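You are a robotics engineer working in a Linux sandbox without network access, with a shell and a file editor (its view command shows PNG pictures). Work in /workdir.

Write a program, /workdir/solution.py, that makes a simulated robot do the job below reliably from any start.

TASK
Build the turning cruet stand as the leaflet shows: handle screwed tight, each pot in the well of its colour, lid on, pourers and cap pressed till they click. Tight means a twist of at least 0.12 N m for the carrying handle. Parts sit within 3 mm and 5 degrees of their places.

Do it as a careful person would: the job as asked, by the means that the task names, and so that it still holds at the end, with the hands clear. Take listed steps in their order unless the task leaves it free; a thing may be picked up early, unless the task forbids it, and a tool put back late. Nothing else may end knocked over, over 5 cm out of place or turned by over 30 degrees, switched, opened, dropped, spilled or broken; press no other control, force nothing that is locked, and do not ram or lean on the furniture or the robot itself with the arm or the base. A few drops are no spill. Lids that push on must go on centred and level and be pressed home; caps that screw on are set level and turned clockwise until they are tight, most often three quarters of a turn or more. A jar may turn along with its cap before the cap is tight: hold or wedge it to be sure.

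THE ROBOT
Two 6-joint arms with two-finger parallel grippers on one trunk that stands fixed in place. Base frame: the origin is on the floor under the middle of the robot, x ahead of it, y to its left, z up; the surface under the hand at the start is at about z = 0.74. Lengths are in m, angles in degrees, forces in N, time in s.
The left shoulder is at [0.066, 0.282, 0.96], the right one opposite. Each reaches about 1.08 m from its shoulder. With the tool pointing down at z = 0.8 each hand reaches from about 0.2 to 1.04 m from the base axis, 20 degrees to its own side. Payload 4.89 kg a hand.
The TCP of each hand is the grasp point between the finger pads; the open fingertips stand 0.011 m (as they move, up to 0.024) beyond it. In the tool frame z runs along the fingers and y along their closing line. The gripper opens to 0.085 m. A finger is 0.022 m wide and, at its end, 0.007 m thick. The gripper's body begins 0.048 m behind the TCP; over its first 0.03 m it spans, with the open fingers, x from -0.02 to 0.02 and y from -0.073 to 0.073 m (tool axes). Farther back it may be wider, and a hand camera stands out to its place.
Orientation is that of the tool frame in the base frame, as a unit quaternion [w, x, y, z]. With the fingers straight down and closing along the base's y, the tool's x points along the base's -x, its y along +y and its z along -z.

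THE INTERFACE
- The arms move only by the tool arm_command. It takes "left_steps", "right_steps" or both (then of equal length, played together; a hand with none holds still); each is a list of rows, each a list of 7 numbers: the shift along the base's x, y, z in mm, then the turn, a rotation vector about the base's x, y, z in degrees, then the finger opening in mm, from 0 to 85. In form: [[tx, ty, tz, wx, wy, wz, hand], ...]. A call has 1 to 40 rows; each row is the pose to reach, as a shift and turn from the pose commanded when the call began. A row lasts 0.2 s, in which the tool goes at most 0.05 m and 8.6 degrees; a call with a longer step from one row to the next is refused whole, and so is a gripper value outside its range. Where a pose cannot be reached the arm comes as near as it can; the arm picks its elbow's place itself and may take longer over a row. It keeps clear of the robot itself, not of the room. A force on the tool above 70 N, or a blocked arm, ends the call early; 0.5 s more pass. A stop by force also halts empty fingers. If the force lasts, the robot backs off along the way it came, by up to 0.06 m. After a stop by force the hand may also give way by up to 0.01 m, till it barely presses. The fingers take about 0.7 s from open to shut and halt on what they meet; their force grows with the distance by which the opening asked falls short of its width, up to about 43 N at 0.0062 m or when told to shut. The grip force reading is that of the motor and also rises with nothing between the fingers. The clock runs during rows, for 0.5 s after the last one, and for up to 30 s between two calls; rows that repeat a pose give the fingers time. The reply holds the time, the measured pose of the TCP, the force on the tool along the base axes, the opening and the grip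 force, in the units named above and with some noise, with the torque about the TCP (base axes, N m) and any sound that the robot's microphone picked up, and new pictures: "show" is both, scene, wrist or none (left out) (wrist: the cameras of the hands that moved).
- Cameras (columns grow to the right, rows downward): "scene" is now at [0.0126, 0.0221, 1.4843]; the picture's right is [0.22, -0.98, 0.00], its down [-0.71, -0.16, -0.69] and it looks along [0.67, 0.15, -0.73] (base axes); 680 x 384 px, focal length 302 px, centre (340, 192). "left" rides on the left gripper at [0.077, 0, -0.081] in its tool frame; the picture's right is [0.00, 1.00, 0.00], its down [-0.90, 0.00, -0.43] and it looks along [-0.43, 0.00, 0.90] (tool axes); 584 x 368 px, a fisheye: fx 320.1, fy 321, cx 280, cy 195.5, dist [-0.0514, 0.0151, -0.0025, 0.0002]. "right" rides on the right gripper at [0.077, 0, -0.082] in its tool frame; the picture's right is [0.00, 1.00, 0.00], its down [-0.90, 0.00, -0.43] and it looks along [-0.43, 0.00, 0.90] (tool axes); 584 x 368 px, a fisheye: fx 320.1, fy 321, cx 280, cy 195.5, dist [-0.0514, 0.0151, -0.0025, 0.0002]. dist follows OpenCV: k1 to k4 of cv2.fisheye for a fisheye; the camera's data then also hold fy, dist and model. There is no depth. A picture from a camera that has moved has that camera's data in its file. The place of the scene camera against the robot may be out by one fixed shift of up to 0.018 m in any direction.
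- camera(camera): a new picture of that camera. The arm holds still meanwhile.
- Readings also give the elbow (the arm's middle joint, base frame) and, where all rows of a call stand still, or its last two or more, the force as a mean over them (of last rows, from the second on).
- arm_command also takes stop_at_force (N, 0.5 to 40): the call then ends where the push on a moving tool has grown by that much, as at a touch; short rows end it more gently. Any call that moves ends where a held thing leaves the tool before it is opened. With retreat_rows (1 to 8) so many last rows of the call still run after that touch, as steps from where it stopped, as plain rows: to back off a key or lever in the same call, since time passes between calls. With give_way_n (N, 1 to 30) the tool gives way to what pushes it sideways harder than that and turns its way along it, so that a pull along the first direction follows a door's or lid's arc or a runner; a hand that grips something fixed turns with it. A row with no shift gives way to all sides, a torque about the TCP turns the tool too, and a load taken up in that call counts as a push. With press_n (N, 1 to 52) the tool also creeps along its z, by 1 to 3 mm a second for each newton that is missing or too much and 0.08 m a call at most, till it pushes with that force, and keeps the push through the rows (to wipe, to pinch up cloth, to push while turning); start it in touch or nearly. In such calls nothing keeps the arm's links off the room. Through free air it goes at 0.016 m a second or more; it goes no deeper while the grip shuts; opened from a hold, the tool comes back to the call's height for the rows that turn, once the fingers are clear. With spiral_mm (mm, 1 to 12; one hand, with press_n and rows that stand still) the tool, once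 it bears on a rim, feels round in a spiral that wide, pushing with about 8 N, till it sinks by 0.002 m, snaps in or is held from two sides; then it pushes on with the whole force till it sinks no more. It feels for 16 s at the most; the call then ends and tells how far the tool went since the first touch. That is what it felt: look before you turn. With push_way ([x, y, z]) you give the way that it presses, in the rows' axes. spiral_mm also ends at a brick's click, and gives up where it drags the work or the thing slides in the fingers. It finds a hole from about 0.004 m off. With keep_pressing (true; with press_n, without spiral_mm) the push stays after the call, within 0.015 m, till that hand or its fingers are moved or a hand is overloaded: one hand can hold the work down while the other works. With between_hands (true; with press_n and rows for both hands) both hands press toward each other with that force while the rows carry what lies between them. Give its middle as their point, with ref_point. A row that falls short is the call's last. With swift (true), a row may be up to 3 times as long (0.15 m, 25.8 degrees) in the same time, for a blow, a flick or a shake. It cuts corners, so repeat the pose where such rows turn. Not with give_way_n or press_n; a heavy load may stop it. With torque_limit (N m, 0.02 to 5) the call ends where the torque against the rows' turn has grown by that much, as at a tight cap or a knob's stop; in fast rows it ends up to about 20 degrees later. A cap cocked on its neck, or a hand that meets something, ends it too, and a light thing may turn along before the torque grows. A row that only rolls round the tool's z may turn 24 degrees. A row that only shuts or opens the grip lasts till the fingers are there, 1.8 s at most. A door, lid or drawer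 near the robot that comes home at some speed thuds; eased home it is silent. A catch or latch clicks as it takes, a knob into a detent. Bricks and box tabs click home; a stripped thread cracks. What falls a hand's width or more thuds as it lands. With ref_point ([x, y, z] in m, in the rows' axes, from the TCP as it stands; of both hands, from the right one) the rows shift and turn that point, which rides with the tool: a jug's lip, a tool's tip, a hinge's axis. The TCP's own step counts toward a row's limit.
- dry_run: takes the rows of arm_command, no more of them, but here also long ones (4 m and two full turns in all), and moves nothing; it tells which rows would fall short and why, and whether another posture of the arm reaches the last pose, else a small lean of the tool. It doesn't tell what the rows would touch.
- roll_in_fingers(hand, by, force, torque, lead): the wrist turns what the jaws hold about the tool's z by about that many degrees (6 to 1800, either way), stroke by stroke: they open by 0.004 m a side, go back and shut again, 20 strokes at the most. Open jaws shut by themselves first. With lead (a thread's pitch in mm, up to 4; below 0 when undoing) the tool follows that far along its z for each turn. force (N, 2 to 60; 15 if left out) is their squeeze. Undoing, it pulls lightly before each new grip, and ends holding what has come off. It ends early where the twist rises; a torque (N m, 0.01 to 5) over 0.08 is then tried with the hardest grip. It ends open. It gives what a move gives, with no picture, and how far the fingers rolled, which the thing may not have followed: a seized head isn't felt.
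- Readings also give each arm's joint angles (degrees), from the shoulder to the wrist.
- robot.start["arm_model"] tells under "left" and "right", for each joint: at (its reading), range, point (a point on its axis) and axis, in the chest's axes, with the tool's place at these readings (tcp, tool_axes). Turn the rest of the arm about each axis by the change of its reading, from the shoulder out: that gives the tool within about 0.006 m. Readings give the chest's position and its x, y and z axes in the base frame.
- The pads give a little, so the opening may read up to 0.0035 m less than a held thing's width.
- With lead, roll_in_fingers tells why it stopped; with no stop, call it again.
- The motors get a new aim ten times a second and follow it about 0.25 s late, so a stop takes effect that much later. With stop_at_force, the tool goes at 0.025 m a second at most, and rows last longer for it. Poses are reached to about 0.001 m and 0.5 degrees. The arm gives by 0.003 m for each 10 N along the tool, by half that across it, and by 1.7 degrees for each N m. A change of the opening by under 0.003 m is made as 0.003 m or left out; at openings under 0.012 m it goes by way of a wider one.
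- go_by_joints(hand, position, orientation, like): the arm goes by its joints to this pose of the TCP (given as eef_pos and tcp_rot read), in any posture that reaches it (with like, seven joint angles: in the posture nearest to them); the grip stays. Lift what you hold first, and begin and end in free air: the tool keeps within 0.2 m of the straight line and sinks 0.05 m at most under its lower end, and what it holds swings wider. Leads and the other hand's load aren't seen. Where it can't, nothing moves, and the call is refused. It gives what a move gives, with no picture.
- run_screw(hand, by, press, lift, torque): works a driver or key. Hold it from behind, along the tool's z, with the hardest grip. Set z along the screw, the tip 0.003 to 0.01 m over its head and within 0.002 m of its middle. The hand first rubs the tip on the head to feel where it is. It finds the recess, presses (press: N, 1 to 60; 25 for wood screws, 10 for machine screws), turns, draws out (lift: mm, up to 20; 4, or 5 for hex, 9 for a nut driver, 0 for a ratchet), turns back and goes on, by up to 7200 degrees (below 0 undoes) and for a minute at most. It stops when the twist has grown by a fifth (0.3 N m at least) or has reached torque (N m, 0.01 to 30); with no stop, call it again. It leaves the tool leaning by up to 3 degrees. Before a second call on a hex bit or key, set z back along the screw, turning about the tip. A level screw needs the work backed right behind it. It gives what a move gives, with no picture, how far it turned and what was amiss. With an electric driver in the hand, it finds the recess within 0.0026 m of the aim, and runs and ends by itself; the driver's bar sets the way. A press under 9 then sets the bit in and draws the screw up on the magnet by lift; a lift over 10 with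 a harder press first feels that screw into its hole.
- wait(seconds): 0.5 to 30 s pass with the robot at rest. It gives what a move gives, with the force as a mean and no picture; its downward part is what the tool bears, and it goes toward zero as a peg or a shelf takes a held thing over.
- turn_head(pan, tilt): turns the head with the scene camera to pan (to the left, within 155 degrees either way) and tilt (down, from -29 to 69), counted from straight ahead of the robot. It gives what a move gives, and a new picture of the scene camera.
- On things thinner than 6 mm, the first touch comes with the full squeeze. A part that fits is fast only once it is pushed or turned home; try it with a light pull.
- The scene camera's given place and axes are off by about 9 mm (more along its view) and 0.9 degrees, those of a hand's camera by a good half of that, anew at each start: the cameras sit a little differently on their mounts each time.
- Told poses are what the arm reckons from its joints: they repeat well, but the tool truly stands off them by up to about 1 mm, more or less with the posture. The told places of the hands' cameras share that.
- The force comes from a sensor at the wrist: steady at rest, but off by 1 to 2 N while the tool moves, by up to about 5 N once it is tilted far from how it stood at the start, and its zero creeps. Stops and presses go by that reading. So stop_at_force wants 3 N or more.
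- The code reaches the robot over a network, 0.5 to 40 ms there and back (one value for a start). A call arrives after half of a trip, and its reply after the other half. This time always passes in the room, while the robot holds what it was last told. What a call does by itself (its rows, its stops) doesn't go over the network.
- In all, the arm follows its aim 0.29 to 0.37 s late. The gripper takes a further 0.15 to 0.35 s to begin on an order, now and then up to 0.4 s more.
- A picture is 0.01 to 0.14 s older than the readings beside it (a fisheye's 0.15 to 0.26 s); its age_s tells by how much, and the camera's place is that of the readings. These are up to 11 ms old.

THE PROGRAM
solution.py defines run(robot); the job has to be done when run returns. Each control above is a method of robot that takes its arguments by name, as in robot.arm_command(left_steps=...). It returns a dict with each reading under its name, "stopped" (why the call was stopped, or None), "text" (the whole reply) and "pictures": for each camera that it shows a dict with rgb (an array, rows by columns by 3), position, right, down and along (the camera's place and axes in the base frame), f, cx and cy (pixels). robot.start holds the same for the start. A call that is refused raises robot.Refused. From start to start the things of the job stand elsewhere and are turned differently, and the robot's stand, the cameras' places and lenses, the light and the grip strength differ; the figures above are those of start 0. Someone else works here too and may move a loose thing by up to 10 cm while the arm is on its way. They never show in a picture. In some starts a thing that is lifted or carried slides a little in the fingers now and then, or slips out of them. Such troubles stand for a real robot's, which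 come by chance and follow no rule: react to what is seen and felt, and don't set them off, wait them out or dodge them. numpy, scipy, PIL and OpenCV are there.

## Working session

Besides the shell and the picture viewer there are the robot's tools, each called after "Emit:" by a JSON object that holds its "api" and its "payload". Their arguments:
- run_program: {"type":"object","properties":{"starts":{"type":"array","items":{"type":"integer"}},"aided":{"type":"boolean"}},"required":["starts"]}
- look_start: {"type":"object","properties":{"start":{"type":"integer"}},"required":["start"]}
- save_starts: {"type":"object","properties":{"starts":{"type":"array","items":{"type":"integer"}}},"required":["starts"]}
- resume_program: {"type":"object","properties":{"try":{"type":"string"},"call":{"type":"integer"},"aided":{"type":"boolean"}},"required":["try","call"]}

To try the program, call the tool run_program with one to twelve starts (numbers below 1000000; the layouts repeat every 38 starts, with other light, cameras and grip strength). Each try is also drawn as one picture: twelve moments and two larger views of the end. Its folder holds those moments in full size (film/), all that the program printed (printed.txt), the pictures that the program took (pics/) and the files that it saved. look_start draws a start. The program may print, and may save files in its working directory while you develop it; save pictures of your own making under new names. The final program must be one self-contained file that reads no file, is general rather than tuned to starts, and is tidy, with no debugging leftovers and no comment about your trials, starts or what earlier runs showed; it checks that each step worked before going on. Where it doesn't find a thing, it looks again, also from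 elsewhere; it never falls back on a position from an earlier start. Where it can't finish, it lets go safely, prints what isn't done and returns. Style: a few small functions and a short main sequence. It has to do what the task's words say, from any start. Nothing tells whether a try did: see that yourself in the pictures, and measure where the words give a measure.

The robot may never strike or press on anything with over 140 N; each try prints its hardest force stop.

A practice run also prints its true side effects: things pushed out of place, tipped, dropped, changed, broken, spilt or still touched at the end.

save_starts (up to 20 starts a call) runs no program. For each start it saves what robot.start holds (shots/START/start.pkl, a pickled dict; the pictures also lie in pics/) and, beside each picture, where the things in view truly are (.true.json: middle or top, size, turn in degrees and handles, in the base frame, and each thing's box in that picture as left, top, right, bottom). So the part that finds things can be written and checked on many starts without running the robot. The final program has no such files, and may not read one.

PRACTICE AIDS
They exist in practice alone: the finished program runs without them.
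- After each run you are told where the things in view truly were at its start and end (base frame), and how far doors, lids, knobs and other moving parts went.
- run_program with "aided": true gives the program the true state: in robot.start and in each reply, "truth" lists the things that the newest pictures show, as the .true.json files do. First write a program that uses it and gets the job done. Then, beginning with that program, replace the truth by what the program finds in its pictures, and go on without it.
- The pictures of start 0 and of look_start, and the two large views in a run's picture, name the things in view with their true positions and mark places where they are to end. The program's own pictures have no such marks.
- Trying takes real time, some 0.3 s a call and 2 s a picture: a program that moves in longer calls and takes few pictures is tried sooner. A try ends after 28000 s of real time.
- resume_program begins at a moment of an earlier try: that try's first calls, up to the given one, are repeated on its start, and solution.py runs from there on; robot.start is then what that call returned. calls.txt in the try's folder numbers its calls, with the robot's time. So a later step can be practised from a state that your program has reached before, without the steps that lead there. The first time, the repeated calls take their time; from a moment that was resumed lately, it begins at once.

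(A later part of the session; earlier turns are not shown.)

```bash
cd /workdir; wc -l src/*.py; cat src/g_plan.py
```

```text
   71 src/a_geo.py
  117 src/b_shape.py
   79 src/c_models.py
  215 src/d_view.py
  173 src/e_arm.py
  295 src/f_find.py
  205 src/g_plan.py
  305 src/h_work.py
 1460 total


# ---------------------------------------------------------------- planning grasps and ways

FINE = 0.002
FLOOR_PLAN = np.dstack(np.meshgrid(np.arange(0.1, 1.3, FINE), np.arange(-0.9, 1, FINE), [0], indexing='ij'))
MARGINS, CRAMP = (0, 1, 2, 4, 7, 11), (np.inf, 60, 30, 15, 6, 2, 0)
APPROACH = 0.05
Grasp = namedtuple('Grasp', 'hand tool opening width tilt')


class Room:
    """How high things stand on and round the bench, in maps where they are widened by each of the MARGINS (in cells)."""

    def __init__(self, scene, *but):
        self.hands = scene.hands
        heights = np.float32(np.maximum(scene.ground(FLOOR_PLAN), scene.backdrop(FLOOR_PLAN)))
        heights[self.cells(scene.cloth)] = TABLE + 0.025
        for thing in scene.things(*but):
            (x0, x1), (y0, y1) = self.cells(thing.middle + np.outer([-1, 1], [thing.shape.bound] * 3))
            eye = thing.middle + 10 * Z + 1e-4
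            rays = FLOOR_PLAN[x0:x1, y0:y1].reshape(-1, 3) + thing.middle[2] * Z - eye
            tops = eye[2] + rays[:, 2] * thing.shape.hit(apply(inverse(thing.frame), eye), rays @ thing.frame[:3, :3])
            heights[x0:x1, y0:y1] = np.maximum(heights[x0:x1, y0:y1], tops.reshape(x1 - x0, y1 - y0))
        self.maps = np.dstack([cv2.dilate(heights, cv2.getStructuringElement(cv2.MORPH_ELLIPSE, (2 * m + 1,) * 2)) for m in MARGINS])

    @staticmethod
    def cells(points):
        return tuple(np.clip(np.rint((points - FLOOR_PLAN[0, 0])[:, :2] / FINE).astype(int), 0, np.array(FLOOR_PLAN.shape[:2]) - 1).T)

    def cramp(self, hand, tool, points, headroom=0.001):
        """A cost that grows as the arm, or the points that ride on the tool, come near anything; infinite if they touch."""
        points = np.r_[apply(tool, points), hand.arm_points(tool)]
        parked = next(other.home[:3, 3] for other in self.hands if other is not hand)
        if np.any((np.hypot(*(points - parked)[:, :2].T) < 0.11) & (points[:, 2] > parked[2] - 0.04)):
            return np.inf
        return CRAMP[np.all(points[:, 2:] - headroom > self.maps[self.cells(points)], 0).sum()]


def cheapest(options, surcharge):
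    """Yields (cost, option) pairs in the order of their whole costs; surcharges are worked out only as needed."""
    heap = [(cost, i, False, option) for i, (cost, option) in enumerate(options) if cost < np.inf]
    heapq.heapify(heap)
    while heap:
        cost, i, whole, option = heapq.heappop(heap)
        if whole:
            yield cost, option
        elif (extra := surcharge(option)) < np.inf:
            heapq.heappush(heap, (cost + extra, i, True, option))


def slant_cost(slant):
    """The cost of a tool that slants so many degrees from the plumb line."""
    return 0.12 * slant + 0.6 * max(slant - 40, 0) if slant < 68 else np.inf


def approach_cost(room, hand, tool, opening, width):
    """The strain and the cramp at the pose, where the fingers shut or open, and on the straight way to it."""
    cost = hand.strain(tool)
    if cost < np.inf:
        cramp = room.cramp(hand, tool, gripper_points(opening, width))
        if cramp < np.inf:
            cramp = max(cramp, *(room.cramp(hand, backed(tool, by), gripper_points(opening)) for by in (0.02, APPROACH)))
        cost += cramp + hand.strain(backed(tool, APPROACH))
    return cost


def aligned(axes, load, place, axis=Z):
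    """The tool pose, with about these axes, that brings the load's underside to the place and its axis along this one."""
    axes = swing(axes @ load.axis, axis) @ axes
    return pose(place - axes @ load.frame[:3, 3], axes)


def bearing_of(direction):
    return np.degrees(np.arctan2(direction[1], direction[0]))


@lru_cache
def grips(kind):
    """The ways to hold a part, as (cost, angle between the tool and the part's axis, width, tool pose in the part's frame)."""
    shape, hold, found = SHAPES[kind], HOLDS[kind], []
    tip, wall = fingertip(hold.width), np.outer(np.linspace(hold.low, hold.high, 40), Z)
    for lean, depth, aside in itertools.product(range(-170, 181, 10), (1, 0.55, 0), (0, -0.005, 0.005)):
        axes = turn(Y, lean) @ DOWN
        tool = pose(hold.height * Z + axes @ [aside, 0, depth * hold.bite - tip], axes)
        x, _, z = apply(inverse(tool), wall).T
        contact = np.mean((np.abs(x) < 0.01) & (z < tip - MM)) * (hold.high - hold.low)
        x, y, z = apply(inverse(tool), shape.skin).T
        in_the_way = (np.abs(x) < 0.012) & ((z < -0.045) | (np.abs(y) > hold.width / 2 + MM) & (z < tip + MM))
        if contact > 0.004 and not in_the_way.any() and (lean or not aside):
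            found.append((12 * (1 - depth) + 8 * bool(aside) + 2000 * max(0.009 - contact, 0), abs(lean), hold.width, tool))
    if kind in ('holder', 'pourer'):
        for axes, aside in itertools.product((turn(X, 90), turn(X, -90)), (0, -0.004, 0.004)):
            end_to_end = pose(shape.middle + axes @ [aside, 0, 0.005 - fingertip(shape.height)], axes)
            found.append((25 + 6 * bool(aside), 90, shape.height, end_to_end))
    return found


def fitters(scene, place=None):
    """The hands that reach all of the stand, or would if it stood at this place; one of them has to bring the turntable."""
    place = scene.parts['foot'].middle if place is None else place
    hands = [hand for hand in scene.hands
             if hand.stretch(facing([*(place[:2] + 0.06 * unit((place - hand.shoulder)[:2])), 0.93], 0)) < FULL_STRETCH - 0.005]
    turntable = facing(scene.parts['turntable'].middle + 0.07 * Z, 0)
    return hands if any(hand.stretch(turntable) < FULL_STRETCH - 0.005 for hand in hands) else []


def free_spots(scene, name, near, lying):
    """Places well apart from each other where the part can be put down and taken up again, as (cost, place)."""
    shape = SHAPES[kind_of(name)]
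    size = shape.bound if lying else shape.radius
    spots = apply(scene.board.frame, list(itertools.product(np.arange(-0.32, 0.16, 0.02), np.arange(-0.34, 0.35, 0.02), [0])))
    inside = scene.inside_board(spots)
    spots[:, 2] = scene.ground(spots)
    clutter = np.concatenate([thing.skin for thing in scene.things(name)] + [scene.cloth])
    free = cKDTree(clutter[:, :2]).query(spots[:, :2])[0] - size
    costs = 400 * np.maximum(0.07 - free, 0) + 20 * np.linalg.norm(spots - near, axis=1) + 30 * (inside < 0)
    usable = (free > 0.015) & (np.abs(inside) > size + 0.008) & (scene.backdrop(spots, size + 0.06) == 0) & (spots[:, 0] > 0.42)
    if name != 'foot':
        usable &= np.linalg.norm((spots - scene.parts['foot'].middle)[:, :2], axis=1) > 0.17
    found = []
    for i in sorted(np.flatnonzero(usable), key=lambda i: costs[i]):
        if len(found) < 16 and all(np.linalg.norm(spots[i] - place) > 0.05 for _, place in found):
            if any(hand.stretch(facing(spots[i] + 0.12 * Z, 0)) < 0.785 for hand in fitters(scene, spots[i] if name == 'foot' else None)):
                found.append((costs[i], spots[i]))
    return found


def placings(scene, room, hand, load, width, tilt, spots):
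    """Yields ways to put the load down at this tilt, best first, as (cost, tool pose).

    A lying load must be left so that a hand can take it with the slant that it needs to stand it up.
    """
    options = []
    for bearing in range(0, 360, 30):
        axes = turn(Z, bearing) @ DOWN
        axis = turn(Z, bearing_of(axes @ load.axis)) @ turn(Y, tilt) @ Z
        tool = aligned(axes, load, np.zeros(3), axis)
        lying = Thing(load.kind, tool @ load.frame)
        tool = shifted(tool, -np.r_[lying.middle[:2], lying.skin[:, 2].min()])
        options += [(cost, shifted(tool, spot)) for cost, spot in spots]

    def surcharge(tool):
        cost, left = approach_cost(room, hand, tool, width + 0.016, width), Thing(load.kind, tool @ load.frame)
        if tilt and cost < np.inf:
            again = backed(pose(left.middle, turn(Z, bearing_of(left.axis)) @ turn(Y, 45) @ DOWN), 0.025)
            cost += min(approach_cost(room, taker, again, 0.06, 0.04) for taker in scene.hands)
        return cost

    return cheapest(options, surcharge)


def grasps(scene, name, to_seat):
    """Yields grasps, best first: ones that bring the part straight to its seat (their tilt is None) if that's wanted,
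    else ones with which it can be put down at a better place, standing or lying."""
    part, room, options, best_placing = scene.parts[name], Room(scene, name), [], {}
    tilts = (0, *LYING[part.kind][:1])
    spots = {tilt: free_spots(scene, name, part.middle, bool(tilt)) for tilt in tilts}
    axes, direct = turn(Z, bearing_of(part.axis)) @ turn(Y, part.tilt), fitters(scene) * to_seat
    spins = [pose(part.frame[:3, 3], axes @ turn(Z, spin)) for spin in range(0, 360, 15)]
    for (grip_cost, lean, width, grip), frame, hand in itertools.product(grips(part.kind), spins, scene.hands):
        tool = frame @ grip
        slant, crooked, camera_below = np.degrees(np.arccos(np.clip(-tool[2, 2], -1, 1))), abs(tool[2, 1]), max(-tool[2, 0], 0)
        if slant < 68 and crooked < 0.6:
            cost = grip_cost + slant_cost(slant) + 50 * crooked + 12 * camera_below
            aims = [(tilt, slant_cost(abs(lean - tilt)) + (110 if tilt else 40)) for tilt in tilts]
            aims += [(None, 0)] * (lean == 0 and hand in direct)
            options += [(cost + aim_cost + extra, (Grasp(hand, tool, width + spare, width, tilt), grip))
                        for tilt, aim_cost in aims for spare, extra in ((0.016, 0), (0.008, 12))]

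    def surcharge(option):
        (hand, tool, opening, width, tilt), grip = option
        cost, key = approach_cost(room, hand, tool, opening, width), (hand, tilt, grip.tobytes())
        if tilt is None or cost == np.inf:
            return cost
        if key not in best_placing:
            load = Thing(part.kind, inverse(grip))
            best_placing[key] = next(placings(scene, room, hand, load, width, tilt, spots[tilt]), [np.inf])[0]
        return cost + best_placing[key]

    return (grasp for _, (grasp, _) in cheapest(options, surcharge))


def seatings(scene, hand, name):
    """Yields tool poses that hold the load on its seat, best first; on the turntable, the camera rides outside."""
    room, place = Room(scene, SEATS[name].host), scene.seat(name)
    inward, options = (scene.parts['foot'].middle - place) * [1, 1, 0], []
    for bearing in range(0, 360, 15):
        askew = angle(heading(bearing), inward) * (np.linalg.norm(inward) > 0.02)
        options.append((0.3 * askew, aligned(turn(Z, bearing) @ DOWN, hand.load, place)))
    return (tool for _, tool in cheapest(options, lambda tool: approach_cost(room, hand, tool, hand.width + 0.012, hand.width)))


def way_over(scene, hand, goal):
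    """The stops of a way that goes up, across no higher than it must, and down to the goal; none if there's no such way."""
    room, points = Room(scene), gripper_points(round(hand.gap, 3), round(hand.gap if hand.load else hand.opening, 3))
    points = np.r_[points, hand.load.skin[::3]] if hand.load else points
    detour = facing(scene.board.middle - 0.1 * X, 0)
    for allowed, via in ((15, []), (15, [detour]), (60, [])):
        for level in np.arange(max(hand.aim[2, 3], goal[2, 3]), 1.25, 0.015):
            stops = [hand.within_reach(shifted(tool, (level - tool[2, 3]) * Z)) for tool in (hand.aim, *via, goal)]
            tools = itertools.chain(stops, *(hand.line(a, b, 0.015) for a, b in zip(stops, stops[1:])))
            if all(room.cramp(hand, tool, points, 0.018) < allowed for tool in tools):
                return [*stops, goal]
    return []
```

```bash
cd /workdir; cat src/h_work.py
```

```text
# ---------------------------------------------------------------- getting about and looking

CLEAR = 0.96
# Where each hand takes its pictures of the bench: how far left of the board's middle, and along which bearing.
LOOKOUTS = {'left': ((0.1, 90), (0.32, 90), (0.36, -90), (0.12, -90)), 'right': ((-0.12, -90), (-0.34, -90), (-0.38, 90), (-0.14, 90))}


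def rise(hand):
    if hand.aim[2, 3] < CLEAR - 0.005:
        hand.move(shifted(hand.aim, (CLEAR - hand.aim[2, 3]) * Z))


def go_over(scene, hand, goal):
    if not (stops := way_over(scene, hand, goal)):
        raise Trouble(f'there is no free way for the {hand.name} hand')
    hand.move(*stops)


def park(scene, hand):
    if distance(hand.aim, hand.home) > 0.01:
        go_over(scene, hand, hand.home)


def make_way(scene, hand):
    park(scene, next(other for other in scene.hands if other is not hand))


def survey(scene, ahead=0):
    """Pictures of the whole bench, taken along a line so far ahead of the board's middle."""
    views = []
    for hand in scene.hands:
        make_way(scene, hand)
        hand.opening = WIDE_OPEN
        for aside, bearing in LOOKOUTS[hand.name]:
            if stops := way_over(scene, hand, facing([*(scene.board.middle[:2] + [ahead, aside]), CLEAR], bearing)):
                hand.move(*stops)
                views.append(hand.look())
    return views


def first_look(left, right):
    """Finds the board, from several places if need be, and then all that lies on and round it."""
    right.move(right.home)
    for place in ((0.5, 0.15, 1.12), (0.45, 0.3, 1.2), (0.6, 0, 1.2)):
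        left.move(facing(place, 0))
        if board := rough_board(left.look()):
            scene = Scene([left, right], board)
            scene.take_stock(survey(scene))
            return scene
    raise Trouble('the board is not to be seen')


def look_again(scene):
    """Finds the stand and the loose parts anew, from further places while something is missing."""
    views = []
    for ahead in (0, -0.16, 0.08):
        views += survey(scene, ahead)
        stand_seen = scene.locate_stand(views)
        scene.locate_loose(views)
        if stand_seen and len(scene.parts) == len(PARTS):
            return


# ---------------------------------------------------------------- taking parts and putting them down

def gets_to(scene, hand, tool):
    """Whether there is a free way to the pose, and the robot itself finds it within reach."""
    make_way(scene, hand)
    return way_over(scene, hand, backed(tool, APPROACH)) and hand.can_reach(backed(tool, APPROACH), tool)


def reachable(scene, hand, tools):
    for tool in itertools.islice(tools, 30):
        if gets_to(scene, hand, tool):
            return tool
    raise Trouble(f'the {hand.name} hand finds no place for its load')


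def best_grasp(scene, name, to_seat):
    """The best grasp that a hand gets to, apart from those that have lately failed."""
    fresh = (grasp for grasp in grasps(scene, name, to_seat)
             if all(distance(grasp.tool, tool) > 0.015 or turned_between(grasp.tool, tool) > 20 for tool in scene.failed))
    return next((grasp for grasp in itertools.islice(fresh, 40) if gets_to(scene, grasp.hand, grasp.tool)), None)


def pick(scene, name, grasp):
    """Goes to the part, sees whether it still lies there and grips it; if it has been moved, only finds it anew."""
    hand, before = grasp.hand, scene.parts[name].frame
    scene.failed.append(grasp.tool)
    hand.set_fingers(grasp.opening)
    go_over(scene, hand, backed(grasp.tool, APPROACH))
    if not scene.locate([hand.look()], name):
        raise Trouble(f'the {name} is no longer where it was')
    tool = scene.parts[name].frame @ inverse(before) @ grasp.tool
    if (distance(tool, grasp.tool) > 0.008 or turned_between(tool, grasp.tool) > 12
            or approach_cost(Room(scene, name), hand, tool, grasp.opening, grasp.width) == np.inf):
        scene.failed.pop()
        return rise(hand)
    if hand.feel(backed(tool, APPROACH), APPROACH * tool[:3, 2], 6, 0.005) > 0.003:
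        raise Trouble(f'the fingers met something on their way to the {name}')
    hand.set_fingers(0)
    if not -0.0045 < hand.gap - grasp.width < 0.003:
        hand.set_fingers(grasp.opening)
        raise Trouble(f'the fingers did not shut on the {name} as they should')
    hand.load, hand.width, scene.held = Thing(kind_of(name), inverse(hand.aim) @ scene.parts[name].frame), grasp.width, name
    scene.failed.clear()


def carry(scene, hand, goal):
    """Brings the load to the goal and sees how it lies in the fingers there; returns that picture."""
    hand.move(shifted(hand.aim, 0.02 * Z), step=0.01)
    go_over(scene, hand, goal)
    view = hand.look()
    scene.locate_load(view, hand)
    return view


def let_go(scene, hand, spare):
    """Opens the fingers and draws them back; returns a picture of the part."""
    scene.parts[scene.held], scene.held, hand.load = hand.carried(), None, None
    hand.set_fingers(hand.width + spare)
    hand.move(backed(hand.aim, APPROACH), step=0.02)
    view = hand.look()
    rise(hand)
    return view


def put_down(scene, hand, name, tilt):
    """Puts the load down gently at a free place, standing or lying."""
    spots = free_spots(scene, name, hand.carried().middle, bool(tilt))
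    tool = reachable(scene, hand, (tool for _, tool in placings(scene, Room(scene), hand, hand.load, hand.width, tilt, spots)))
    planned = hand.carried(tool)
    carry(scene, hand, shifted(tool, 0.025 * Z))
    tool = aligned(tool[:3, :3], hand.load, planned.frame[:3, 3], planned.axis)
    hand.feel(shifted(tool, 0.006 * Z), -0.016 * Z, 4, 0.002)
    view = let_go(scene, hand, 0.016)
    scene.parts[name] = scene.settle([view], scene.parts[name], scene.things(name))
    if not scene.locate([view], name):
        raise Trouble(f'the {name} did not stay where it was put')


# ---------------------------------------------------------------- building the stand

HOVER, TWIST = 0.015, 0.2
FEELERS = [0 * X, 0 * X] + [radius * heading(bearing) for radius in (0.0016, 0.003) for bearing in (0, 180, 60, 240, 120, 300)]


def sight_seat(scene, view, name):
    """Sharpens the place of the part's seat, unless the part hides it."""
    if name != 'turntable' and not scene.locate_stand([view]):
        raise Trouble('the stand is no longer where it was')
    if (host := SEATS[name].host) in WELLS:
        fit([view], scene.parts[host], IN_THE_WELL, scene.in_sight(host), reaches=(3, 2, 1.5, 1.2, 1.2))


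def hover_over_seat(scene, hand, name):
    for _ in range(3):
        tool = reachable(scene, hand, seatings(scene, hand, name))
        sight_seat(scene, carry(scene, hand, shifted(tool, (SEATS[name].depth + HOVER) * Z)), name)
        if kind_of(name) in FASTENERS and angle(hand.load.axis, -Z) > 5:
            raise Trouble(f'the {name} lies askew in the fingers')
        if distance(aligned(tool[:3, :3], hand.load, scene.seat(name)), tool) < 0.012:
            return
    raise Trouble(f'the seat of the {name} does not keep still')


def insert(scene, hand, name):
    """Lowers the load onto its seat; where it catches on the rim, looks again and then feels round about."""
    depth = SEATS[name].depth
    hover_over_seat(scene, hand, name)
    for count, offset in enumerate(FEELERS):
        tool = aligned(hand.aim[:3, :3], hand.load, scene.seat(name) + offset)
        if not hand.feel(shifted(tool, (depth + 0.005) * Z), -(depth + 0.012) * Z, 4, 0.003):
            break
        if hand.carried().frame[2, 3] < scene.seat(name)[2] + 0.003:
            return
        hand.move(shifted(tool, (depth + 0.008) * Z), step=0.01)
        if count % 3 == 0:
            view = hand.look()
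            scene.locate_load(view, hand, 1.1)
            sight_seat(scene, view, name)
    hand.move(shifted(tool, (depth + HOVER) * Z), step=0.01)
    raise Trouble(f'the {name} does not go onto its seat')


def press_home(scene, hand):
    """Presses harder and harder; tells whether the part has clicked."""
    for force in (14, 22, 30, 38, 46, 52):
        if not hand.clicked:
            hand.follow([hand.aim] * 5, press_n=force)
    return hand.clicked


def screw_tight(scene, hand):
    """Rolls the handle until the twist rises; tells whether that was at the end of the thread."""
    for _ in range(4):
        hand.read(hand.robot.roll_in_fingers(hand=hand.name, by=720, force=25, torque=TWIST, lead=THREAD_PITCH / MM))
        hand.aim = hand.tool
        scene.screwed_in = min(scene.screwed_in + THREAD_PITCH * hand.reply['fingers rolled'] / 360, THREAD_LENGTH)
        if 'torque asked for' in (hand.reply['stopped'] or ''):
            return scene.screwed_in > 0.7 * THREAD_LENGTH
    scene.screwed_in = 0
    return False


FASTENERS = {'handle': screw_tight, 'pourer': press_home, 'cap': press_home}


def mount(scene, hand, name):
    """Puts the load on its seat, and makes it fast or sees that it sits there."""
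    hand.clicked, fasten = False, FASTENERS.get(kind_of(name))
    if not scene.on_seat(name, hand.carried(), 0.007):
        insert(scene, hand, name)
    fast = fasten and fasten(scene, hand)
    view = let_go(scene, hand, 0.012)
    part = scene.parts[name]
    part.frame = pose([*part.frame[:2, 3], scene.seat(name)[2]], swing(part.axis, Z) @ part.frame[:3, :3])
    if not (fast if fasten else scene.sharpen([view], name) and scene.on_seat(name, scene.parts[name])):
        raise Trouble(f'the {name} is not home')
    scene.count_as_mounted(name)


def move_part(scene, name, to_seat):
    """Takes the part once, to its seat or to a better place; if it's hemmed in, moves its nearest neighbour instead."""
    for other in [name, *scene.neighbours(name, 0.11)[:2]]:
        if grasp := best_grasp(scene, other, to_seat and other == name):
            pick(scene, other, grasp)
            if grasp.hand.load and grasp.tilt is None:
                mount(scene, grasp.hand, other)
            elif grasp.hand.load:
                put_down(scene, grasp.hand, other, grasp.tilt)
            return
    scene.failed.clear()
    raise Trouble(f'there is no way to grip the {name}')


def work_on(scene, name):
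    """Makes one move toward mounting the part: the foot must stand level and in reach, with room for the turntable."""
    if any(needed not in scene.parts for needed in ('foot', 'turntable', name)):
        raise Trouble('a part is missing')
    crowding = scene.neighbours('foot', 0.14)
    if kind_of(name) not in FASTENERS and scene.on_seat(name, scene.parts[name], 0.003):
        scene.count_as_mounted(name)
    elif not scene.mounted and (scene.parts['foot'].tilt > 2 or not fitters(scene)):
        move_part(scene, 'foot', False)
    elif name == 'turntable' and crowding and crowding[0] != name:
        move_part(scene, crowding[0], False)
    else:
        move_part(scene, name, True)


def come_clear(scene):
    """After trouble, puts down what a hand still holds and lifts the hands."""
    for hand in scene.hands:
        if hand.load and scene.on_seat(scene.held, hand.carried(), 0.007):
            let_go(scene, hand, 0.012)
        elif hand.load:
            put_down(scene, hand, scene.held, LYING[hand.load.kind][0] if angle(hand.load.axis, -Z) > 67 else 0)
        elif hand.aim[2, 3] < CLEAR - 0.005:
            hand.move(backed(hand.aim, APPROACH), step=0.02)
            rise(hand)
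    scene.held = None


def add_part(scene, robot, name):
    """Works until the part is mounted, and after any trouble looks the bench over again; tells whether it is."""
    in_doubt = len(scene.parts) < len(PARTS)
    for _ in range(12):
        try:
            if in_doubt:
                come_clear(scene)
                look_again(scene)
            work_on(scene, name)
            in_doubt = False
        except (Trouble, robot.Refused) as trouble:
            print(f'While at the {name}: {trouble}.')
            in_doubt = True
        if name in scene.mounted:
            return True
    return False


def stand_back(scene):
    """Lowers whatever is still held until it touches, lets go of it and parks the hands."""
    for hand in scene.hands:
        if hand.load:
            hand.feel(hand.aim, (TABLE - hand.aim[2, 3]) * Z, 4, 0.005)
            let_go(scene, hand, 0.016)
        rise(hand)
    for hand in scene.hands:
        park(scene, hand)


def run(robot):
    to_do = list(SEATS)
    try:
        scene = first_look(Hand(robot, 'left'), Hand(robot, 'right'))
        while to_do and add_part(scene, robot, to_do[0]):
            to_do.pop(0)
        stand_back(scene)
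    except (Trouble, robot.Refused) as trouble:
        print(f'Stopped: {trouble}.')
    print('Not done: ' + ', '.join(to_do) if to_do else 'The cruet stand is built.')
```

```bash
cd /workdir; cat src/f_find.py
```

```text
# ---------------------------------------------------------------- finding the parts

PARTS = ('turntable', 'foot', 'soy', 'vinegar', 'pot', 'holder', 'handle', 'lid', 'cap', 'ring', 'pourer', 'pourer 2')
CELL, SIGHT = 0.004, 0.48
CONVINCING, SURE, CHANCE = 0.25, 0.45, 0.37
ON_THE_LEVEL, IN_THE_WELL = (5, 5, 0.1, 0.1, 0.1, 10), (1, 1, 0.1, 0.1, 0.1, 5)
AS_GRIPPED, IN_THE_FINGERS = (0.15, 0.3, 0.15, 0.1, 0.2, 5), (2, 0.3, 4, 0.5, 5, 5)
Find = namedtuple('Find', 'match thing')
NOTHING = Find(0, None)


def best_of(finds):
    return max(finds, key=lambda find: find.match)


def kind_of(name):
    return name.split()[0]


def resting_tilt(thing):
    """The nearest tilt at which the thing can rest on level ground."""
    return min((0, *LYING[thing.kind], 180), key=lambda tilt: abs(tilt - thing.tilt))


def trust(thing, colours):
    """Bright steel mirrors what is round it, so it counts for little on a part that has another colour to go by."""
    return np.where((colours == 'steel') & (thing.shape.colour != 'steel'), 0.3, 1)


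def colour_match(views, thing, others=(), shifts=np.zeros((1, 3))):
    """For each of the shifts, what share of the thing shows its proper colour in the pictures; deep shade counts half."""
    skin, normal, colours = thing.skin[::3], thing.shape.skin_normal[::3] @ thing.frame[:3, :3].T, thing.shape.skin_colour[::3]
    area, proper = 1e-6, np.zeros(len(shifts))
    for view in views:
        slant = np.sum(normal * unit(view.camera[:3, 3] - skin), 1)
        seen = slant > 0.1
        seen[seen] = view.shows(skin[seen] + MM * normal[seen], [thing, *others])
        pixels = view.pixels(skin[seen])[:, None] + view.pixels(thing.middle + shifts) - view.pixels(thing.middle)
        weight = (slant * trust(thing, colours))[seen]
        proper += weight @ np.minimum(view.shares(colours[seen], pixels) + 0.5 * sample(view.colours['dark'], pixels)[..., 0], 1)
        area += weight.sum()
    return proper / area


def scan(views, thing, others, span):
    """Shifts the thing level, by up to span, to where the pictures look most like it; returns how much they do."""
    steps = np.linspace(-span, span, 15)
    shifts = np.array([(x, y, 0) for x in steps for y in steps])
    count, support = 10, np.zeros(len(shifts))
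    for view in views:
        _, pixels, across, _, colours, outline = model_edges(view, thing, others)
        moves = view.pixels(thing.middle + shifts) - view.pixels(thing.middle)
        doubled = np.c_[across[:, 0] ** 2 - across[:, 1] ** 2, 2 * across[:, 0] * across[:, 1]]
        weight = np.where(outline, 1, 0.5) * trust(thing, colours)
        support += np.einsum('n,nj,nsj->s', weight, doubled, sample(view.grain, pixels[:, None] + moves))
        count += weight.sum()
    merits = support / count * (colour_match(views, thing, others, shifts) + 0.1)
    thing.frame = shifted(thing.frame, shifts[merits.argmax()])
    return merits.max()


def agreement(views, thing, others=()):
    """The weight of the evidence for the thing, and how well (0 to 1) edges and colours bear it out."""
    count, total, support = 0, 0, 0
    for view in views:
        _, rates, miss, weight, colours = find_edges(view, thing, 1.5, others)
        allowed = np.hypot(0.75, 0.4 * MM * np.linalg.norm(rates, axis=1))
        support += trust(thing, colours) @ (np.sqrt(weight) * np.exp(-0.5 * (miss / allowed) ** 2))
        count, total = count + len(miss), total + trust(thing, colours).sum()
    if count < 20:
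        return 0, 0
    share = colour_match(views, thing, others)[0]
    return share * (support - CHANCE * total) / np.sqrt(len(views)), share * support / total


def views_of_place(views, place):
    around = place + 0.015 * np.array([X, -X, Y, -Y])
    return [view for view in views if np.linalg.norm(place - view.camera[:3, 3]) < SIGHT and view.shows(around).any()]


def rough_board(view):
    """Where the largest blue patch of one picture lies, if it has one."""
    patch = cv2.morphologyEx(np.uint8(view.colours['board'] > 0.5), cv2.MORPH_OPEN, np.ones((5, 5), np.uint8))
    labels = cv2.connectedComponents(patch)[1]
    if np.count_nonzero(labels) < 10000:
        return None
    rays = view.rays(np.argwhere(labels == 1 + np.bincount(labels.ravel())[1:].argmax())[::5, ::-1])
    points = view.camera[:3, 3] + rays * (BOARD - view.camera[2, 3]) / rays[:, 2:]
    centre, sides, turned = cv2.minAreaRect(np.float32(points[:, :2]))
    turned += 90 * (sides[0] > sides[1])
    return Thing('board', pose([*centre, TABLE], turn(Z, (turned + 90) % 180 - 90)))


class Scene:
    """What is known to lie on the bench, and which parts are on the stand already."""

    def __init__(self, hands, board):
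        self.hands, self.board, self.cloth = hands, board, np.zeros((0, 3))
        self.parts, self.mounted, self.held, self.screwed_in, self.failed = {}, [], None, 0, deque(maxlen=2)
        self.leaflet = Thing('leaflet', pose(apply(board.frame, [0.19, 0.1, 0])))

    def things(self, *but):
        sockets = [Thing('socket', self.board.frame @ pose([x * MM, y * MM, BOARD - TABLE])) for x, y in SOCKETS]
        return [part for name, part in self.parts.items() if name not in (*but, self.held)] + sockets

    def neighbours(self, name, within):
        """The loose parts near this one, nearest first."""
        apart = {other: np.linalg.norm((part.middle - self.parts[name].middle)[:2]) for other, part in self.parts.items()}
        return [other for other in sorted(apart, key=apart.get) if other not in (name, 'foot', *self.mounted) and apart[other] < within]

    def in_sight(self, *but):
        """All that can hide something from a camera."""
        return self.things(*but) + [hand.carried() for hand in self.hands if hand.load]

    def inside_board(self, points):
        """How far inside the board's outline the points are."""
        return np.min(self.board.shape.half - np.abs(apply(inverse(self.board.frame), points)[..., :2]), -1)

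    def ground(self, points):
        return np.where(self.inside_board(points) > 0, BOARD, TABLE)

    def backdrop(self, points, margin=0):
        """How high the leaflet, and the walls behind it and to its left, stand at the points."""
        x, y = np.moveaxis(apply(inverse(self.leaflet.frame), points)[..., :2] + margin, -1, 0)
        leaflet = ((x > -0.002) & (y > -0.001)) * (TABLE + np.minimum(0.012 + 1.95 * x, 0.275))
        return np.where((x > 0.197) | (y > 0.505), 2.0, leaflet)

    def rested(self, thing, lift=0):
        """The thing, let down or lifted until it touches the ground."""
        skin = thing.skin
        return Thing(thing.kind, shifted(thing.frame, (np.max(self.ground(skin) - skin[:, 2]) + lift) * Z))

    def seat(self, name):
        """Where the middle of the part's underside belongs."""
        host, height, _ = SEATS[name]
        return apply(self.parts[host].frame, [*np.multiply(WELLS.get(name, (0, 0)), MM), height - self.screwed_in * (name == 'handle')])

    def has_seat(self, name):
        return name in SEATS and SEATS[name].host in self.parts and SEATS[name].host in ('foot', *self.mounted)

    def on_seat(self, name, part, within=0.005):
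        return self.has_seat(name) and np.linalg.norm(part.frame[:3, 3] - self.seat(name)) < within

    def restack(self):
        """Lets all parts of the stand follow the turntable or, before that is on, the foot."""
        if 'turntable' in self.mounted and not self.on_seat('turntable', self.parts['turntable'], 0.003):
            self.parts['foot'].frame = shifted(self.parts['turntable'].frame, -SEATS['turntable'].height * Z)
        for name in self.mounted:
            if name != 'turntable':
                self.parts[name] = Thing(kind_of(name), pose(self.seat(name)))

    def count_as_mounted(self, name):
        self.mounted.append(name)
        self.restack()

    def votes(self, views, colour, height, others):
        """A grid at this height above the ground, and how much of the colour the pictures show at its cells."""
        x, y = np.meshgrid(np.arange(-0.42, 0.36, CELL), np.arange(-0.58, 0.58, CELL), indexing='ij')
        cells = apply(self.board.frame, np.dstack([x, y, 0 * x]))
        cells[..., 2] = self.ground(cells) + height
        votes, voters = np.zeros(x.shape), np.full(x.shape, 1e-3)
        for view in views:
            rays = cells - view.camera[:3, 3]
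            behind = cells - rays * height / rays[..., 2:]
            seen = np.linalg.norm(rays, axis=-1) < SIGHT
            seen[seen] = view.shows(behind[seen], others) & (self.backdrop(behind[seen], 0.015) == 0)
            votes[seen] += sample(view.colours[colour], view.pixels(cells[seen]))[:, 0]
            voters += seen
        return cells, votes / voters

    def likely_places(self, views, shape, height, others):
        """The middles of the patches that have the shape's colour and about its width or its length."""
        (cells, votes), places = self.votes(views, shape.colour, height, others), []
        for spread, count in ((0.5 * shape.radius / CELL, 4), (0.45 * shape.bound / CELL, 2)):
            patches = cv2.GaussianBlur(votes, (0, 0), spread) - 0.6 * cv2.GaussianBlur(votes, (0, 0), 3 * spread)
            peaks = (patches == cv2.dilate(patches, np.ones((7, 7)))) & (patches > max(0.12, 0.45 * patches.max()))
            places += [place for place in cells[peaks][np.argsort(-patches[peaks])][:count]
                       if all(np.linalg.norm(place - other) > 0.009 for other in places)]
        return places

    def guesses(self, views, kind, others, lift):
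        """For each likely place, standing and lying, the poses that look most like the pictures, with the views of them."""
        shape = SHAPES[kind]
        stances = [(shape.heart[2], {'foot': (0,), 'turntable': (0,), 'ring': (0, 25)}.get(kind, (0, 25, 180)))]
        stances += [(min(shape.radius, shape.height / 2), (tilt,)) for tilt in LYING[kind]]
        for height, tilts in stances:
            ways = [turn(heading(bearing), tilt) for tilt in tilts
                    for bearing in range(0, 360, {0: 360, 180: 360, 25: 90}.get(tilt, 20))]
            if kind == 'turntable':
                ways = [turn(Z, spin) for spin in range(0, 360, 15)]
            for place in self.likely_places(views, shape, height + lift, others):
                near = views_of_place(views, place)
                things = [self.rested(Thing(kind, pose(place - way @ shape.heart, way)), lift) for way in ways if near]
                merits = [scan(near, thing, others, 0.007 + 0.15 * shape.bound) for thing in things]
                yield from ((near, things[i]) for i in np.argsort(merits)[::-1][:3] if merits[i] > 0.7 * abs(max(merits)))

    def settle(self, views, thing, others, lift=0):
        """The thing, set exactly in the nearest pose that it can rest in, unless it's seen to lean on something."""
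        tilt = resting_tilt(thing)
        if np.ptp(self.ground(thing.skin)) > 0 and (abs(tilt - thing.tilt) > 6 or tilt not in (0, 180)):
            return thing
        axes = turn(np.cross(Z, thing.axis) + 1e-9 * X, tilt - thing.tilt) @ thing.frame[:3, :3]
        level = self.rested(Thing(thing.kind, pose(thing.middle - axes @ thing.shape.middle, axes)), lift)
        scan(views, level, others, MM + abs((level.middle - thing.middle)[2]))
        fit(views, level, ON_THE_LEVEL, others, reaches=(3, 2, 1.5, 1.2))
        return level if agreement(views, level, others)[1] > 0.7 * agreement(views, thing, others)[1] else thing

    def plausibility(self, thing, last_tilt):
        """A part is unlikely to have flipped over, or to stand aslant on level ground."""
        aslant = abs(resting_tilt(thing) - thing.tilt) > 8 and np.ptp(self.ground(thing.skin)) == 0
        return (0.7 if aslant else 1) * (0.8 if abs(thing.tilt - last_tilt) > 135 else 1)

    def search(self, views, name, last=None):
        """Looks for the part all over the pictures."""
        on_stand = self.mounted if name in ('foot', *self.mounted) else ()
        others, lift = self.in_sight(name, *on_stand, *['foot'] * bool(on_stand)), SEATS[name].height if name in self.mounted else 0
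        best, found = -np.inf, NOTHING
        for (near, guess), first in itertools.product(self.guesses(views, kind_of(name), others, lift), ((4,), (9, 6, 5))):
            thing = fit(near, Thing(guess.kind, guess.frame), (8, 8, 3, 10, 10, 15), others, reaches=(*first, 3, 3, 2, 1.5, 1.2))
            (evidence, match), odds = agreement(near, thing, others), self.plausibility(thing, last.tilt if last else 0)
            if match > CONVINCING and evidence * odds > best:
                best, found = evidence * odds, Find(max(match * odds, CONVINCING), self.settle(near, thing, others, lift))
        return found

    def track(self, views, name, last):
        """Looks for the part about where it should lie, which is worth a bonus."""
        others, finds = self.in_sight(name), []
        views = views_of_place(views, last.middle) if len(views) > 1 else views
        spins = (0, -7, 7) if name == 'turntable' else (0, -12, 12) if 45 < last.tilt < 135 else (0,)
        for spin, span in itertools.product(spins, (0.004, 0.014)):
            thing = Thing(last.kind, pose(last.middle, turn(Z, spin)) @ pose(-last.middle) @ last.frame)
            scan(views, thing, others, span)
            fit(views, thing, ON_THE_LEVEL, others)
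            finds.append(Find(1.3 * agreement(views, thing, others)[1], thing))
        return best_of(finds)

    def adopt(self, name, find, least=CONVINCING):
        if find.match >= least:
            self.parts[name] = find.thing
        return find.match >= least

    def sharpen(self, views, name, least=CONVINCING):
        return name in self.parts and self.adopt(name, self.track(views, name, self.parts[name]), least)

    def locate(self, views, name):
        """Finds the part where it should lie or, in doubt, elsewhere; on one picture alone, only if that's sure and nearby."""
        last = self.parts.get(name)
        finds = [self.track(views, name, last) if last else NOTHING]
        if finds[0].match < SURE:
            find = self.search(views, name, last)
            if len(views) > 1 or find.match > SURE and np.linalg.norm(find.thing.middle - last.middle) < 0.13:
                finds.append(find)
        return self.adopt(name, best_of(finds))

    def locate_stand(self, views):
        found = self.locate(views, 'turntable' if 'turntable' in self.mounted else 'foot')
        self.restack()
        return found

    def locate_loose(self, views):
        """Finds the loose parts where they were, or else anywhere on the bench, or else on their seats."""
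        doubtful = [name for name in PARTS if name not in (*self.mounted, 'foot') and not self.sharpen(views, name, SURE)]
        for name, last in [(name, self.parts.pop(name, None)) for name in doubtful]:
            finds = [self.search(views, name, last), self.track(views, name, last) if last else NOTHING]
            if not self.adopt(name, best_of(finds)) and self.has_seat(name):
                self.adopt(name, self.track(views, name, Thing(kind_of(name), pose(self.seat(name)))), SURE)

    def locate_load(self, view, hand, handicap=1.4):
        """Sharpens how the load lies in the fingers; that it has slid or swung there must show more clearly by the handicap."""
        others, pads, expected = self.things(), backed(view.tool, 0.008 - fingertip(hand.width)), hand.carried()
        slid = [(np.r_[-slide * pads[2, :3], 0, np.radians(swung), 0], IN_THE_FINGERS, 1)
                for slide in (0, 0.005, 0.01, -0.005) for swung in (0, 12, -12)]
        finds = [Find(CONVINCING, expected)]
        for start, slack, bonus in [(np.zeros(6), AS_GRIPPED, handicap), *slid]:
            thing = fit([view], hand.carried(), slack, others, pads, start=start)
            finds.append(Find(bonus * agreement([view], thing, others)[1], thing))
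        hand.load = Thing(expected.kind, inverse(view.tool) @ best_of(finds).thing.frame)

    def take_stock(self, views):
        """Finds the parts, easy ones first, and lets those that stand upright sharpen the cameras' calibration."""
        calibrate(views, {self.board: (20, 20, 0.01, 0.01, 0.01, 3)}, (16, 14, 12, 9, 6, 5, 3, 2, 1.5))
        self.leaflet.frame = pose(apply(self.board.frame, [0.19, 0.1, 0]))
        fit(views, self.leaflet, (20, 20, 0.01, 0.01, 0.01, 0.5), reaches=(24, 18, 12, 9, 6, 5, 3, 2, 1.5))
        for name in PARTS:
            self.locate(views, name)
            if name in ('soy', 'holder', 'ring'):
                slacks = {part: (3, 3, 0.05, 0.1, 0.1, 5) for part in self.parts.values() if part.tilt < 1}
                calibrate(views, {self.board: (3, 3, 0.01, 0.01, 0.01, 1), **slacks}, (3, 2, 1.5, 1.2))
                for known, part in self.parts.items():
                    near, others = views_of_place(views, part.middle), self.things(known)
                    self.parts[known] = self.settle(near, fit(near, part, (3, 3, 3, 5, 5, 5), others, reaches=(3, 2, 1.5, 1.2)), others)
        cells, votes = self.votes(views, 'cloth', 0.015, self.things())
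        self.cloth = cells[cv2.erode(np.uint8(cv2.GaussianBlur(votes, (0, 0), 1) > 0.55), np.ones((3, 3))) > 0]
```

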